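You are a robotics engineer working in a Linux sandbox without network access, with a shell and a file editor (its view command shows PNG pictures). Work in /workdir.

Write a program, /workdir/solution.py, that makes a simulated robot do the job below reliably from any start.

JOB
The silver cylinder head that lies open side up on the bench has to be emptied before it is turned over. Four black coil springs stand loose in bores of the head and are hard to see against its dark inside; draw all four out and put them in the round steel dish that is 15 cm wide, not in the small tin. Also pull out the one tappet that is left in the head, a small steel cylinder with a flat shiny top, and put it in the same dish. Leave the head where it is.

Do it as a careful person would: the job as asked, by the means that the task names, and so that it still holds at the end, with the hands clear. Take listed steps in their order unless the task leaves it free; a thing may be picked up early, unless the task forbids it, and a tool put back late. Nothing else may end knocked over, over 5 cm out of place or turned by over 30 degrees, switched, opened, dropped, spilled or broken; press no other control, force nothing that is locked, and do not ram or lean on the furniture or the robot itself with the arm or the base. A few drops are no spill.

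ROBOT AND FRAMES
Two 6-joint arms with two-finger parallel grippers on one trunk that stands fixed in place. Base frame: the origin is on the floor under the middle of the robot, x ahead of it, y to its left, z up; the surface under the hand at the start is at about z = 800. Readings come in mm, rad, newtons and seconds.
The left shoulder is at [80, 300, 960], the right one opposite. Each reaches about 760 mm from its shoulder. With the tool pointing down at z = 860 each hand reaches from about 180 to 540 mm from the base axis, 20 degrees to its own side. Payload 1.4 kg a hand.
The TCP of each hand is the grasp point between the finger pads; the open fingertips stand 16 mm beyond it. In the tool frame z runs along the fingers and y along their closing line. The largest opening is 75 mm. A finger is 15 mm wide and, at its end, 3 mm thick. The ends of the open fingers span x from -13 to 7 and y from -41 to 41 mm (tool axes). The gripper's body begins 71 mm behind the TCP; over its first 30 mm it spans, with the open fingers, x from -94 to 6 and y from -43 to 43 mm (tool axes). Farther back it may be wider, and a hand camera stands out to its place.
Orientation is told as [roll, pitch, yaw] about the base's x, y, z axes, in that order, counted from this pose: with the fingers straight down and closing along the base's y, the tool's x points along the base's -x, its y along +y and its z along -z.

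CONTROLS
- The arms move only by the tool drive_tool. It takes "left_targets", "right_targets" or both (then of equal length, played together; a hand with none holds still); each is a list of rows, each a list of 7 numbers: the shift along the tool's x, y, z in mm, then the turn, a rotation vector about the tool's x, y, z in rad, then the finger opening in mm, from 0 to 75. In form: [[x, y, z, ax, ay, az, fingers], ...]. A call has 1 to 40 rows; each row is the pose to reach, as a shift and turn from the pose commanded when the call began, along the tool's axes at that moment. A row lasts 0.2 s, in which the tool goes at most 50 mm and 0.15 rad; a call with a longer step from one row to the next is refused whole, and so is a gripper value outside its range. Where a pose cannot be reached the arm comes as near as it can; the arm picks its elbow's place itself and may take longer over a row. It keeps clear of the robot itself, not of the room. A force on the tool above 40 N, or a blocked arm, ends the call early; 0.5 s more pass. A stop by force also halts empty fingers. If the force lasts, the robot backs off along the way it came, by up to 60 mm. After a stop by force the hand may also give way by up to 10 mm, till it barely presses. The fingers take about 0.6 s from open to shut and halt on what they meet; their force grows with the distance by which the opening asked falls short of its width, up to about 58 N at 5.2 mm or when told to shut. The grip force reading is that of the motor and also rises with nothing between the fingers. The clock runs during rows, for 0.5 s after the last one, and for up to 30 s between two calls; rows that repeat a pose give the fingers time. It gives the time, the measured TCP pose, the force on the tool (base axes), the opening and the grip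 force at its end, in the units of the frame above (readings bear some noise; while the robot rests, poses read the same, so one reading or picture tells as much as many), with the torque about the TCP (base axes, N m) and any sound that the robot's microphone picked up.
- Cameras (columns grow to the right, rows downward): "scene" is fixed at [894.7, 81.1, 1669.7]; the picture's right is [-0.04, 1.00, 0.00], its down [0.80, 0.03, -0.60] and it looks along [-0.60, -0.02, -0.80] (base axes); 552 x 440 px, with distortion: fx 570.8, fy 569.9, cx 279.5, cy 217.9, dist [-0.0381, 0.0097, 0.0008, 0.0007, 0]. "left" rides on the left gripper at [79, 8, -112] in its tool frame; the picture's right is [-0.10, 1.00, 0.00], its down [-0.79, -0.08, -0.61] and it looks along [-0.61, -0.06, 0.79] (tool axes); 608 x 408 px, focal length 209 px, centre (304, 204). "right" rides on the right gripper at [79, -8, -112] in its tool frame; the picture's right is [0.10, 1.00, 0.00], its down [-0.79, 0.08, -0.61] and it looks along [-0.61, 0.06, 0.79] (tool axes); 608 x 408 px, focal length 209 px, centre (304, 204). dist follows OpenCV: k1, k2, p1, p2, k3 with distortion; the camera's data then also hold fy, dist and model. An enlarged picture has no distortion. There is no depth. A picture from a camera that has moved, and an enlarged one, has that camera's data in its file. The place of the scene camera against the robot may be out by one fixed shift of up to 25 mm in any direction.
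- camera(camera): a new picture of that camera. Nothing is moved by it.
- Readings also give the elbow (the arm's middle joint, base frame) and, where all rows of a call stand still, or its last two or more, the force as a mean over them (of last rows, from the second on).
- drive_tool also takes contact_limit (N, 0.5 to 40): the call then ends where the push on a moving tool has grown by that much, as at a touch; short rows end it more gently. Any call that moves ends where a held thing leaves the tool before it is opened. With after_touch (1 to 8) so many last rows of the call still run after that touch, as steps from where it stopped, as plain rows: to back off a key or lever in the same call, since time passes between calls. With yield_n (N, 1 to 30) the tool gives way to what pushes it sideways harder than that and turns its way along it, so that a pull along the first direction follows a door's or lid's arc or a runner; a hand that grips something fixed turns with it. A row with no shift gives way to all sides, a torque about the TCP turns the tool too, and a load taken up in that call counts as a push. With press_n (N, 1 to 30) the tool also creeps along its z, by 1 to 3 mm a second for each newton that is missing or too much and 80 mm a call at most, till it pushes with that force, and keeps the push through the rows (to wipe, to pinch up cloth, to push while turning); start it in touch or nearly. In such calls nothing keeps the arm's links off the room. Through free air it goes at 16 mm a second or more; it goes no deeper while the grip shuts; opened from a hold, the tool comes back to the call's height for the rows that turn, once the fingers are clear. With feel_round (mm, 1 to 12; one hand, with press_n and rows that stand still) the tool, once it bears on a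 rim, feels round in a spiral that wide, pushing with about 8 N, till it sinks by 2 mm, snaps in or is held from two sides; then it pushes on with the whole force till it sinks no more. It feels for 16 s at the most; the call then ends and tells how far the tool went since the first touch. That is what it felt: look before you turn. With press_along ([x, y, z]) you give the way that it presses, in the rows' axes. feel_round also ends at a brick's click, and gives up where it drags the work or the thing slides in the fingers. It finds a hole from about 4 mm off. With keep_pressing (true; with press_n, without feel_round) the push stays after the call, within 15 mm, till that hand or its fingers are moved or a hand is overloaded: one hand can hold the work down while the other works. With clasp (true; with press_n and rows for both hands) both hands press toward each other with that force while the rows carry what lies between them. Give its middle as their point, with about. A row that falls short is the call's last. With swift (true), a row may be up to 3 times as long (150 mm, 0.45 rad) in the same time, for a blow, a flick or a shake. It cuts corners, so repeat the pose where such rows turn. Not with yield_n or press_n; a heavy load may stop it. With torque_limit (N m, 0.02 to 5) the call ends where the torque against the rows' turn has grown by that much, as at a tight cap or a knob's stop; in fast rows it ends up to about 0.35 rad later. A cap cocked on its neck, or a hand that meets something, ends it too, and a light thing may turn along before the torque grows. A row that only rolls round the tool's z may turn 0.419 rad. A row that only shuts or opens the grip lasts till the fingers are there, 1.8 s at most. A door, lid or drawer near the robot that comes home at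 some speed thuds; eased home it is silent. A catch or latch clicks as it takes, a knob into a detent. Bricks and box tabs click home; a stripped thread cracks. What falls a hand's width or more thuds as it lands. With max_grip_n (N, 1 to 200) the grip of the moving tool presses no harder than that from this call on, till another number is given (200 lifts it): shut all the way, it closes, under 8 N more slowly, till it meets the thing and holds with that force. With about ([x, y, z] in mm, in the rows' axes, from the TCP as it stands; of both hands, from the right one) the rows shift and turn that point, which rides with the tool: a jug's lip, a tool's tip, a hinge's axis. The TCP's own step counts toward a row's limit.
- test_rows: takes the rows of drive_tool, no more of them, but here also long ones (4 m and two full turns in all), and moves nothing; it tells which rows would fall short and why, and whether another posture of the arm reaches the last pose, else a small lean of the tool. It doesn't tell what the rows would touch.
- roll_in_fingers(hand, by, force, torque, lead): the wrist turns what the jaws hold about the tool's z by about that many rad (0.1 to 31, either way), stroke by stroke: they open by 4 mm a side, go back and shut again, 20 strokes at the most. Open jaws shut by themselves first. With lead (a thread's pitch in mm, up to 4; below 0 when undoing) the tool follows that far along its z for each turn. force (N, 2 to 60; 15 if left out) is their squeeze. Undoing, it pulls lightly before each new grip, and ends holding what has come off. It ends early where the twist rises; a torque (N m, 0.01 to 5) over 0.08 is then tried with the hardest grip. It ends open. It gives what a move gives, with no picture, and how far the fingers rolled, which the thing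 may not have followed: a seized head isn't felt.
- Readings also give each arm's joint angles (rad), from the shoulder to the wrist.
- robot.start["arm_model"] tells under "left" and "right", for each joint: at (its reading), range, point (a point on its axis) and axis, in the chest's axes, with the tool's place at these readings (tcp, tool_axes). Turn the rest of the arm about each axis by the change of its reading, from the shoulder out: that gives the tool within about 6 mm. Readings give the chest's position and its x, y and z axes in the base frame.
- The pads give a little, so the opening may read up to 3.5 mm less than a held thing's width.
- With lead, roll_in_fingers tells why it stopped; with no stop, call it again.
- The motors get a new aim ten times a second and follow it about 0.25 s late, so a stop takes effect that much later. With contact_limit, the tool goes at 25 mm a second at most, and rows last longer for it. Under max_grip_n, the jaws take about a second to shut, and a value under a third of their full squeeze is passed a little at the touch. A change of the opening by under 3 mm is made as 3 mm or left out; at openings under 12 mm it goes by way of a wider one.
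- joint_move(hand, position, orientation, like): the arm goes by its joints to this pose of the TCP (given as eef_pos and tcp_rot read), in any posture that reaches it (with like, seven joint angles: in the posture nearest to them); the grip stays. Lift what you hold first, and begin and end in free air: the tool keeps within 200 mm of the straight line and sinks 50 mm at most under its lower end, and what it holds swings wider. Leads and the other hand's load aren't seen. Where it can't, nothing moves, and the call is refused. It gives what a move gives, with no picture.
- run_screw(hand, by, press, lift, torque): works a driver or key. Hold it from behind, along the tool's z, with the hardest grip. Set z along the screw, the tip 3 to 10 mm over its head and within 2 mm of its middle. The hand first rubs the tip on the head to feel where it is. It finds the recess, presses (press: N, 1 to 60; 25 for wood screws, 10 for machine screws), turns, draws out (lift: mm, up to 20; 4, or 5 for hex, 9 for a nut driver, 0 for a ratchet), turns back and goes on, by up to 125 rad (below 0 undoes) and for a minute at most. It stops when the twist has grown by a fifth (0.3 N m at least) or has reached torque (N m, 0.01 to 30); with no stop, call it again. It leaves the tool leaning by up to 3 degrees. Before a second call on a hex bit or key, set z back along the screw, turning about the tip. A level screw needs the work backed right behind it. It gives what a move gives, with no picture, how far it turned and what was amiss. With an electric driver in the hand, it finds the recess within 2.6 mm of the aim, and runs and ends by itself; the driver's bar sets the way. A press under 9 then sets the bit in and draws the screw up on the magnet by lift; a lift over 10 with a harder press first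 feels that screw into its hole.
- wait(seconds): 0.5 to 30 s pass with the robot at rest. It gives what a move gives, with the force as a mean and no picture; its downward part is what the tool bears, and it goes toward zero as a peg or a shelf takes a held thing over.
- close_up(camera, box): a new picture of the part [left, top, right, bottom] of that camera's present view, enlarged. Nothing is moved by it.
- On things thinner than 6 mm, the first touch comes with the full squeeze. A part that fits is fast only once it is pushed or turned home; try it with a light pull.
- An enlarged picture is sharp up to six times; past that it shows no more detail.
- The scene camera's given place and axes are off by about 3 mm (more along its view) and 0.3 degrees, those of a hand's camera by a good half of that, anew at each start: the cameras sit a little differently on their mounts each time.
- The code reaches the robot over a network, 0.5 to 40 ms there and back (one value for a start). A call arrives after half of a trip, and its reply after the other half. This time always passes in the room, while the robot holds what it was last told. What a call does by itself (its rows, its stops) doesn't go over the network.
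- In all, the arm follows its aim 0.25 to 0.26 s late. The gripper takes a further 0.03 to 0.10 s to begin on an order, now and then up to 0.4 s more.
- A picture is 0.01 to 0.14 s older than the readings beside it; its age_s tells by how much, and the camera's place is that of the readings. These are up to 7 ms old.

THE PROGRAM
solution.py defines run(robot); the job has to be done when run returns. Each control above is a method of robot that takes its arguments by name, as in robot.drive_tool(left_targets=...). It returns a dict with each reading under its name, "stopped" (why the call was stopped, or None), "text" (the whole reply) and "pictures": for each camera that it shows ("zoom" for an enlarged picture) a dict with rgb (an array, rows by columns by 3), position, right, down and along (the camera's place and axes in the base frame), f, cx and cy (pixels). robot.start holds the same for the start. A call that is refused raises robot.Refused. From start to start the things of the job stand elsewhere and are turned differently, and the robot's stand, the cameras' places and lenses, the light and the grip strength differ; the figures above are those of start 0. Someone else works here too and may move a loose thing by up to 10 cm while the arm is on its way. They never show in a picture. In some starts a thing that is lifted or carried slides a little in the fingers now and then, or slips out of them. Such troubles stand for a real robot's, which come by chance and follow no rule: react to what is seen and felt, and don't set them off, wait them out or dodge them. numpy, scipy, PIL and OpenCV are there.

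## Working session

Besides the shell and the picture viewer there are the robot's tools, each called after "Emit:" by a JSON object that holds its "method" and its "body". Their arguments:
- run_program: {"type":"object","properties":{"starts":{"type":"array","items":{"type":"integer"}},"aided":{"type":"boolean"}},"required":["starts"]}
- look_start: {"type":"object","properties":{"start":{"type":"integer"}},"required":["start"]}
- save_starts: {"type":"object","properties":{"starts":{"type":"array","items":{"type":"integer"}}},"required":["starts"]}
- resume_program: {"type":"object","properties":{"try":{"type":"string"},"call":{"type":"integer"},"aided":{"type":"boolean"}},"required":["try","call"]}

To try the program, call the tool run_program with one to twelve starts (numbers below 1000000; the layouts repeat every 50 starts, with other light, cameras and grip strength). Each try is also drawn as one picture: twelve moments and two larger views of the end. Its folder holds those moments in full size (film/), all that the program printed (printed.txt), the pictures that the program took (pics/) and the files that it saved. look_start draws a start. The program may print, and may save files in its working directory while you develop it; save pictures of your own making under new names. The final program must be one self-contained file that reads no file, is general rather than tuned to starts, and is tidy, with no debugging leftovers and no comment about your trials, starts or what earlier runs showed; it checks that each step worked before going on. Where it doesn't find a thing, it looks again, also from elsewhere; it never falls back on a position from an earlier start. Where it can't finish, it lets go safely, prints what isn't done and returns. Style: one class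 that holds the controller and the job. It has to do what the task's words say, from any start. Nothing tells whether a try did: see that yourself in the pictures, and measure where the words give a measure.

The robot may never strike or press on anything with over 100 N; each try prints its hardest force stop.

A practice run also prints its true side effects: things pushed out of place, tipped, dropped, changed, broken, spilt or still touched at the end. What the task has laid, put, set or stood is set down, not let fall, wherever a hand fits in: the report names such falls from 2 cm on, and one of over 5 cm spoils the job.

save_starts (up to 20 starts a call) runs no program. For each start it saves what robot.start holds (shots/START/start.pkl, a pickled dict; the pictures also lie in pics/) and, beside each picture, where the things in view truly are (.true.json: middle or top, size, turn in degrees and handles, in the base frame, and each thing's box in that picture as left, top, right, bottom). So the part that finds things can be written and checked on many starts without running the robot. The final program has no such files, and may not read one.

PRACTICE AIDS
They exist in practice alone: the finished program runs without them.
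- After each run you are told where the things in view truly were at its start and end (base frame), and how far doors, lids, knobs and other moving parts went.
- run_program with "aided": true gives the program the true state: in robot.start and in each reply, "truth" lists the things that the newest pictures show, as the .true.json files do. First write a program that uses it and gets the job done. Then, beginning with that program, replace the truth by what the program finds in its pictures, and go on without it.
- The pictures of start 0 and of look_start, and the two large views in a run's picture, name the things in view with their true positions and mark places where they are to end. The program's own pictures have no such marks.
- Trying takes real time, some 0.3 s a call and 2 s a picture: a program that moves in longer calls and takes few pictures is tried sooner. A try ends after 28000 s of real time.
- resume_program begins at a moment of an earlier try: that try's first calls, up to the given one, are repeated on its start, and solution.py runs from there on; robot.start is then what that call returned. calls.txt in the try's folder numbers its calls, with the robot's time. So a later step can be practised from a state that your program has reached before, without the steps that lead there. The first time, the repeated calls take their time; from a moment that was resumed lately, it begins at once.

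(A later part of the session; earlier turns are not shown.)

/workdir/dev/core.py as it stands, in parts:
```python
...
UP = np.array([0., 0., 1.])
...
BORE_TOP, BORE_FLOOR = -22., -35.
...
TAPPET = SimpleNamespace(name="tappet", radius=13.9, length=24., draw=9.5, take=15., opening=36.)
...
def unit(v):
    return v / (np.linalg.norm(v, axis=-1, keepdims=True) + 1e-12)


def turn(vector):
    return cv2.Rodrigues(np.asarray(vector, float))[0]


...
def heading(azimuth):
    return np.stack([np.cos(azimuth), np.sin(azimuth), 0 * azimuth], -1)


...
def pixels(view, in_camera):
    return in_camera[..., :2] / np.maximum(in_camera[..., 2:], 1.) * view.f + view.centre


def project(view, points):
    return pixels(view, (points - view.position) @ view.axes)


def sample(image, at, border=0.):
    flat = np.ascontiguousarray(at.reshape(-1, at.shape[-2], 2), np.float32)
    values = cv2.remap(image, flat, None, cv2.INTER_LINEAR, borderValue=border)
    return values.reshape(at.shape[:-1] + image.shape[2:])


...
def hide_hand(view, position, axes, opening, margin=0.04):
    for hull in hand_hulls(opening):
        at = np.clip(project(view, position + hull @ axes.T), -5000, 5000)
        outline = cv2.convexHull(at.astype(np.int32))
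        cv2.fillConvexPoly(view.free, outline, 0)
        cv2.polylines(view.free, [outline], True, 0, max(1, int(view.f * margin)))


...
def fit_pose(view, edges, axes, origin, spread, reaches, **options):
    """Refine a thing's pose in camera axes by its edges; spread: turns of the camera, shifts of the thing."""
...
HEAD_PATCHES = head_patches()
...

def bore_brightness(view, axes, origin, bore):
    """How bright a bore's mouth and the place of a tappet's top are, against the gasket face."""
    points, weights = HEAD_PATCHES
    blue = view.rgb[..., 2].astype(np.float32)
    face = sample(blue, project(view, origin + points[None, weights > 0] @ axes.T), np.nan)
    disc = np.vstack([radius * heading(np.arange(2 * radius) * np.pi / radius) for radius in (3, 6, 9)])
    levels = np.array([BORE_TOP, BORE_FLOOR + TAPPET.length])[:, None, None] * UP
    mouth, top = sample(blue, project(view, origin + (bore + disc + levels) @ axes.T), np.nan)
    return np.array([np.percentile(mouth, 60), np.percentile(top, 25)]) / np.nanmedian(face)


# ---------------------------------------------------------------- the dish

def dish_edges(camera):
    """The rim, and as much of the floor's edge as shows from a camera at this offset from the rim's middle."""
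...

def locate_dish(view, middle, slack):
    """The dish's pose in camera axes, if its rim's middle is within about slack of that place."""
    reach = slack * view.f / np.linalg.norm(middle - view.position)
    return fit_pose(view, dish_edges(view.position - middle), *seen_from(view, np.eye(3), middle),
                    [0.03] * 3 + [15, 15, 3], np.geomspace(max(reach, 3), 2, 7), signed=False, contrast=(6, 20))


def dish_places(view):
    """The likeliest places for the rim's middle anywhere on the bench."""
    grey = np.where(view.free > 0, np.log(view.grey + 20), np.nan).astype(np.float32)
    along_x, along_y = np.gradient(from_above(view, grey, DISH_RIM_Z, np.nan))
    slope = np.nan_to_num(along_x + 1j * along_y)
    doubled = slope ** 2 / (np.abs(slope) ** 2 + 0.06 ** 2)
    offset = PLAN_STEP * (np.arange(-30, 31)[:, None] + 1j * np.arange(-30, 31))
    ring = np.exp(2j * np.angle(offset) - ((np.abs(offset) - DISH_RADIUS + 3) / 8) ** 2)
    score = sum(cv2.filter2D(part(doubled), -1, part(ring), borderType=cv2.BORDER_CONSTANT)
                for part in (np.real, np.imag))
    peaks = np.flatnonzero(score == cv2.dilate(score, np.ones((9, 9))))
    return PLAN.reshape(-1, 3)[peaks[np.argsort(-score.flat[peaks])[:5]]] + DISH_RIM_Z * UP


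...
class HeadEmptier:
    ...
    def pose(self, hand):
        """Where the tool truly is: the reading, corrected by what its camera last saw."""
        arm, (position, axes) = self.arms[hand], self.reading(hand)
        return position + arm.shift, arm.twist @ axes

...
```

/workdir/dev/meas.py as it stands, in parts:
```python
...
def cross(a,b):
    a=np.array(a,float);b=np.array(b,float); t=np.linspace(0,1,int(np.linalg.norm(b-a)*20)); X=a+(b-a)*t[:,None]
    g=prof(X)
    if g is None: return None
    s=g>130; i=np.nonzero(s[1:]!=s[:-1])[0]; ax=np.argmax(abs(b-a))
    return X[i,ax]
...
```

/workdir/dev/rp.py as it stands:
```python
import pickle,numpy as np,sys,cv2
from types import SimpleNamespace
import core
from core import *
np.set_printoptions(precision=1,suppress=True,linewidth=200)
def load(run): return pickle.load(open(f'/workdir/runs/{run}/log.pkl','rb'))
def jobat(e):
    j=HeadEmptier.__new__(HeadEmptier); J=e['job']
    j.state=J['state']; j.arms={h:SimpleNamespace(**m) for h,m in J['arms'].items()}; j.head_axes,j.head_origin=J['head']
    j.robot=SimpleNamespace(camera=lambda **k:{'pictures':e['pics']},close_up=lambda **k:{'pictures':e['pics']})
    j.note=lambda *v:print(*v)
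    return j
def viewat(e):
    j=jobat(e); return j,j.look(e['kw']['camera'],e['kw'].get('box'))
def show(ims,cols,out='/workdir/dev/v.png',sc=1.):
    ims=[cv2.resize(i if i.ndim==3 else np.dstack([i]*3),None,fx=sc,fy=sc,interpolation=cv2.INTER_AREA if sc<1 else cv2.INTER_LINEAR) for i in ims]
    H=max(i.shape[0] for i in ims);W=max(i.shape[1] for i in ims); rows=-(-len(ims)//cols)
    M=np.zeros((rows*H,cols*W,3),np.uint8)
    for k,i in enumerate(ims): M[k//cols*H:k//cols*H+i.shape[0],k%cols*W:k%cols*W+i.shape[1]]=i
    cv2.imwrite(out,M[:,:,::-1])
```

View /workdir/dev/v.png

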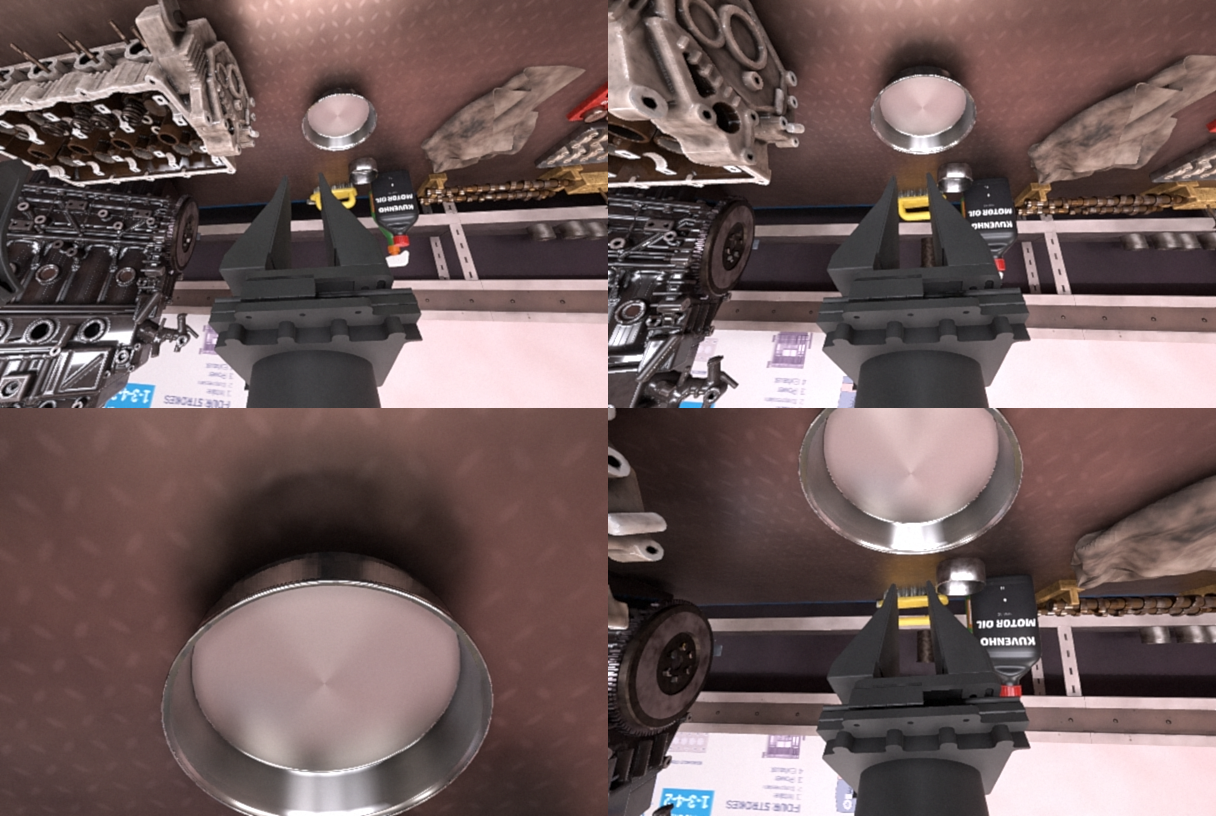

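```bash
cd /workdir/dev; python3 - <<'E'
s=open('core.py').read()
a=s.index('def locate_dish'); b=s.index('def dish_places')
s=s[:a]+'''def locate_dish(view, middle, pitch):
    """The dish's pose in camera axes, if it shows at middle to a camera that is off by about that pitch."""
    ray = middle - view.position
    lean = turn(pitch * unit(np.cross(ray, UP)))
    offset = lean @ ray * ray[2] / (lean @ ray)[2]
    reach = max(8 * view.f / np.linalg.norm(offset), 3)
    axes = (lean @ view.axes).T
    return fit_pose(view, dish_edges(-offset), axes, axes @ offset, [0.03] * 3 + [15, 15, 3],
                    np.geomspace(reach, 2, 7), signed=False, contrast=(6, 20))


'''+s[b:]
a=s.index('def bore_brightness'); b=s.index('# ---------------------------------------------------------------- the dish')
s=s[:a]+'''def bore_looks(view, axes, origin, bore):
    """How grey a bore's mouth is and how bright the place of a tappet's top, against the gasket face."""
    def colours(points):
        return sample(view.rgb.astype(np.float32), project(view, origin + points[None] @ axes.T), (np.nan,) * 3)[0]

    points, weights = HEAD_PATCHES
    face = np.nanmedian(colours(points[weights > 0]), 0)
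    rings = [radius * heading(np.arange(2 * radius) * np.pi / radius) + bore for radius in (3, 6, 9, 12)]
    mouth = colours(np.vstack(rings) + BORE_TOP * UP) / face
    top = colours(np.vstack(rings[:3]) + (BORE_FLOOR + TAPPET.length) * UP) / face
    return np.percentile(mouth @ [-1, 0, 2], 70), np.percentile(top[:, 0], 25)


'''+s[b:]
open('core.py','w').write(s)
E
cat > td.py <<'E'
from rp import *
import time,re
S=(66,73,59,61,67,56,60,72,64,78)
def est(j,v,f):
    n=v.axes@f.axes[:,2]; tw=turn(np.cross(n,UP)); p=j.pose('left')[0]
    return p+tw@(v.position+v.axes@f.origin-p), np.degrees(np.cross(n,UP))[:2]
E=[]
for s in S:
    L=[e for e in load(f'013_start{s}') if e['pics']]
    D=np.array([float(x) for x in re.findall(r'\[([^\]]*)\]',open(f'../runs/013_start{s}/notes.txt').readline())[1].split()])
    for k in(9,10,11,12,13):
        j,v=viewat(L[k]); hide_hand(v,*j.pose('left'),22)
        t0=time.time()
        F=[locate_dish(v,o,p) for o in dish_places(v) for p in(-.1,-.05,0,.05,.1)]
        F.sort(key=lambda f:-f.support); f=F[0]; e,t=est(j,v,f)
        bad=[g for g in F if np.linalg.norm(est(j,v,g)[0]-D)>25]
        print(s,k,e-D,t,f'{f.support:.0f}/{f.share:.2f}',' false',f'{bad[0].support:.0f}/{bad[0].share:.2f}' if bad else '',f'{time.time()-t0:.1f}s') if k in(9,11,13) or s in (78,) else 0
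        if k>10: E.append(e-D)
E=np.array(E).reshape(-1,3,3); print(E.mean(0),E.std(0))
E
python3 td.py
```

```text
66 9 [13.2  2.7  4.9] [-1.3  0.4] 78/0.64  false 35/0.29 0.3s
66 11 [-3.3  3.8 -0.2] [-1.   2.3] 108/0.60  false 22/0.17 0.3s
66 13 [-1.   3.8  2.4] [-3.9  1. ] 63/0.50  false 48/0.35 0.3s
73 9 [ -59.  -328.2    9.8] [4.1 4.1] 24/0.18  false 24/0.18 0.3s
73 11 [-5.3  1.9  3.7] [3.2 1.8] 74/0.51  false 39/0.29 0.2s
73 13 [-2.6  4.5  8.3] [4.3 1.9] 60/0.54  false 40/0.32 0.2s
59 9 [-8.8  1.1  0.9] [-0.9  1.3] 51/0.41  false 30/0.23 0.2s
59 11 [-3.6 -3.6 -0.1] [-1.4  2.1] 86/0.55  false 29/0.17 0.2s
59 13 [ 0.4 -0.4  2.5] [-1.4  1.2] 66/0.52  false 20/0.15 0.2s
61 9 [-6.2  4.   2.8] [-2.1  3.2] 94/0.56  false 37/0.21 0.2s
61 11 [-3.9 -6.3  1.7] [-2.2  4.8] 103/0.57  false 33/0.24 0.2s
61 13 [ 0.8 -3.4  6.2] [-1.7  3.6] 72/0.50  false 36/0.25 0.2s
67 9 [-7.8  1.5  5.2] [0.  3.9] 100/0.55  false 19/0.15 0.2s
67 11 [ 0.2 -7.1  5.5] [-0.3  2.5] 119/0.66  false 26/0.19 0.2s
67 13 [-1.7 -4.4  7.8] [-0.   3.7] 71/0.50  false 38/0.26 0.2s
56 9 [-8.9 10.1 -1.6] [-0.4 -0.4] 54/0.43  false 28/0.22 0.2s
56 11 [-3.   3.  -2.7] [-0.1  0.1] 85/0.56  false 33/0.20 0.2s
56 13 [ 2.  -0.7 -1.2] [ 0.6 -0.8] 59/0.57  false 19/0.15 0.2s
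60 9 [-5.2 -4.3 -5.6] [-3.1 -0. ] 87/0.54  false 35/0.22 0.2s
60 11 [-2.8  4.  -4.8] [-1.9 -0.2] 106/0.59  false 26/0.19 0.2s
60 13 [ 2.3  2.3 -4.8] [-4.  -1.7] 65/0.52  false 19/0.14 0.2s
72 9 [-6.7 -1.7  2.9] [-0.3  2.9] 88/0.55  false 36/0.22 0.2s
72 11 [-3.6  0.4 -1.7] [-0.3  3.5] 106/0.59  false 32/0.22 0.2s
72 13 [ 2.1 -0.9  6.2] [-0.6  1.5] 66/0.49  false 50/0.34 0.2s
64 9 [-5.3 -2.7  1.9] [1.2 1.6] 63/0.46  false 27/0.20 0.2s
64 11 [-3.4 -1.5  2. ] [2.2 1.9] 89/0.53  false 33/0.24 0.2s
64 13 [-0.4  3.   4.6] [2.7 1.4] 64/0.50  false 28/0.22 0.2s
78 9 [ -98.5 -421.3    6.2] [4.3 2.6] 29/0.21  false 29/0.21 0.2s
78 10 [-5.3 -5.   8.6] [-2.5  4.9] 83/0.58  false 46/0.33 0.2s
78 11 [-2.8 -2.7  7.7] [-3.   4.9] 88/0.60  false 51/0.36 0.2s
78 12 [-0.4 -3.4  9.7] [-3.2  4.1] 63/0.46  false 22/0.15 0.2s
78 13 [ 1.4 -2.  13.4] [-3.5  4.6] 80/0.57  false 37/0.26 0.2s
[[-3.2 -0.8  1.1]
 [-2.5 -1.3  1.2]
 [ 0.3  0.2  4.5]] [[1.3 3.9 3.6]
 [1.2 3.4 3.8]
 [1.6 2.9 4.9]]
```

```bash
cd /workdir/dev; cat > td2.py <<'E'
from rp import *
import re
S=(66,73,59,61,67,56,60,72,64,78)
def est(j,v,f):
    n=v.axes@f.axes[:,2]; tw=turn(np.cross(n,UP)); p=j.pose('left')[0]
    return p+tw@(v.position+v.axes@f.origin-p), np.degrees(np.cross(n,UP))[:2]
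V=[]
for s in S:
    L=[e for e in load(f'013_start{s}') if e['pics']]
    D=np.array([float(x) for x in re.findall(r'\[([^\]]*)\]',open(f'../runs/013_start{s}/notes.txt').readline())[1].split()])
    for k in(11,12,13):
        j,v=viewat(L[k]); hide_hand(v,*j.pose('left'),22)
        f=max([locate_dish(v,o,p) for o in dish_places(v) for p in(-.1,-.05,0,.05,.1)],key=lambda f:f.support)
        V.append((j,v,f,D))
for depth in(27,28.5,30):
  for fr in(61,62,63,64,65):
    core.DISH_DEPTH=depth; core.DISH_FLOOR_RADIUS=fr; sh=[];E=[]
    for j,v,f,D in V:
        g=fit_pose(v,dish_edges(-f.origin@f.axes),f.axes,f.origin,[.03]*3+[15,15,15],(5,4,3,2,2),signed=False,contrast=(6,20)); sh.append(g.share); E.append(est(j,v,g)[0]-D)
    print(depth,fr,np.round(100*np.reshape(sh,(-1,3)).mean(0)),np.reshape(E,(-1,3,3)).mean(0).ravel())
ims=[]
core.DISH_DEPTH=28.5; core.DISH_FLOOR_RADIUS=63
for j,v,f,D in V[1:3]+V[4:6]:
    im=v.rgb.copy()
    for p in pixels(v,dish_edges(-f.origin@f.axes)[0]@f.axes.T+f.origin): im[int(np.clip(round(p[1]),0,407)),int(np.clip(round(p[0]),0,607))]=(0,255,0)
    ims.append(im)
show(ims,2,sc=1.5)
E
python3 td2.py
```

```text
27 61 [56. 51. 58.] [-2.4 -1.2  5.6 -1.7 -1.4  3.4  0.6 -0.2  5.2]
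27 62 [63. 54. 51.] [-2.6 -1.3  3.5 -1.2 -1.6  3.6  0.4 -0.1  4.9]
27 63 [55. 53. 47.] [-2.7 -1.4 -0.3 -2.1 -1.5  0.8 -0.   0.7  4.3]
27 64 [48. 42. 45.] [-2.7 -0.5 -2.7 -3.3 -0.4  0.6  0.2  0.8  3.9]
27 65 [43. 40. 40.] [-2.1  0.3 -2.3 -2.5 -0.6  1.5  0.4  0.8  3.9]
28.5 61 [51. 43. 49.] [-2.4 -1.2  6.1 -2.4 -0.7  2.4  0.8 -0.1  5.1]
28.5 62 [66. 66. 66.] [-3.4 -1.2  3.8 -1.5 -1.5  3.7  0.6 -0.1  5.2]
28.5 63 [59. 57. 52.] [-3.4 -1.1  0.2 -2.5 -1.7  1.   0.2  0.1  4.6]
28.5 64 [50. 44. 47.] [-3.7 -1.  -3.  -2.9 -0.5  0.5 -0.4  1.1  4.3]
28.5 65 [44. 41. 45.] [-2.8  0.6 -2.9 -1.9 -0.3  1.9 -0.   0.8  3.8]
30 61 [49. 44. 46.] [-2.1 -0.7  5.6 -1.8 -0.8  2.8  0.5 -0.1  4.9]
30 62 [60. 56. 53.] [-4.2 -1.2  4.2 -1.6 -1.2  3.6  0.8 -0.1  5.1]
30 63 [59. 58. 60.] [-4.  -0.9  1.1 -3.1 -1.6  1.5  0.8 -0.3  4.9]
30 64 [54. 50. 56.] [-4.3 -1.3 -2.5 -3.  -1.2  0.4  0.4 -0.3  4.5]
30 65 [46. 45. 46.] [-3.5  0.1 -2.6 -1.8 -0.4  2.1  0.2  0.4  4.3]
```

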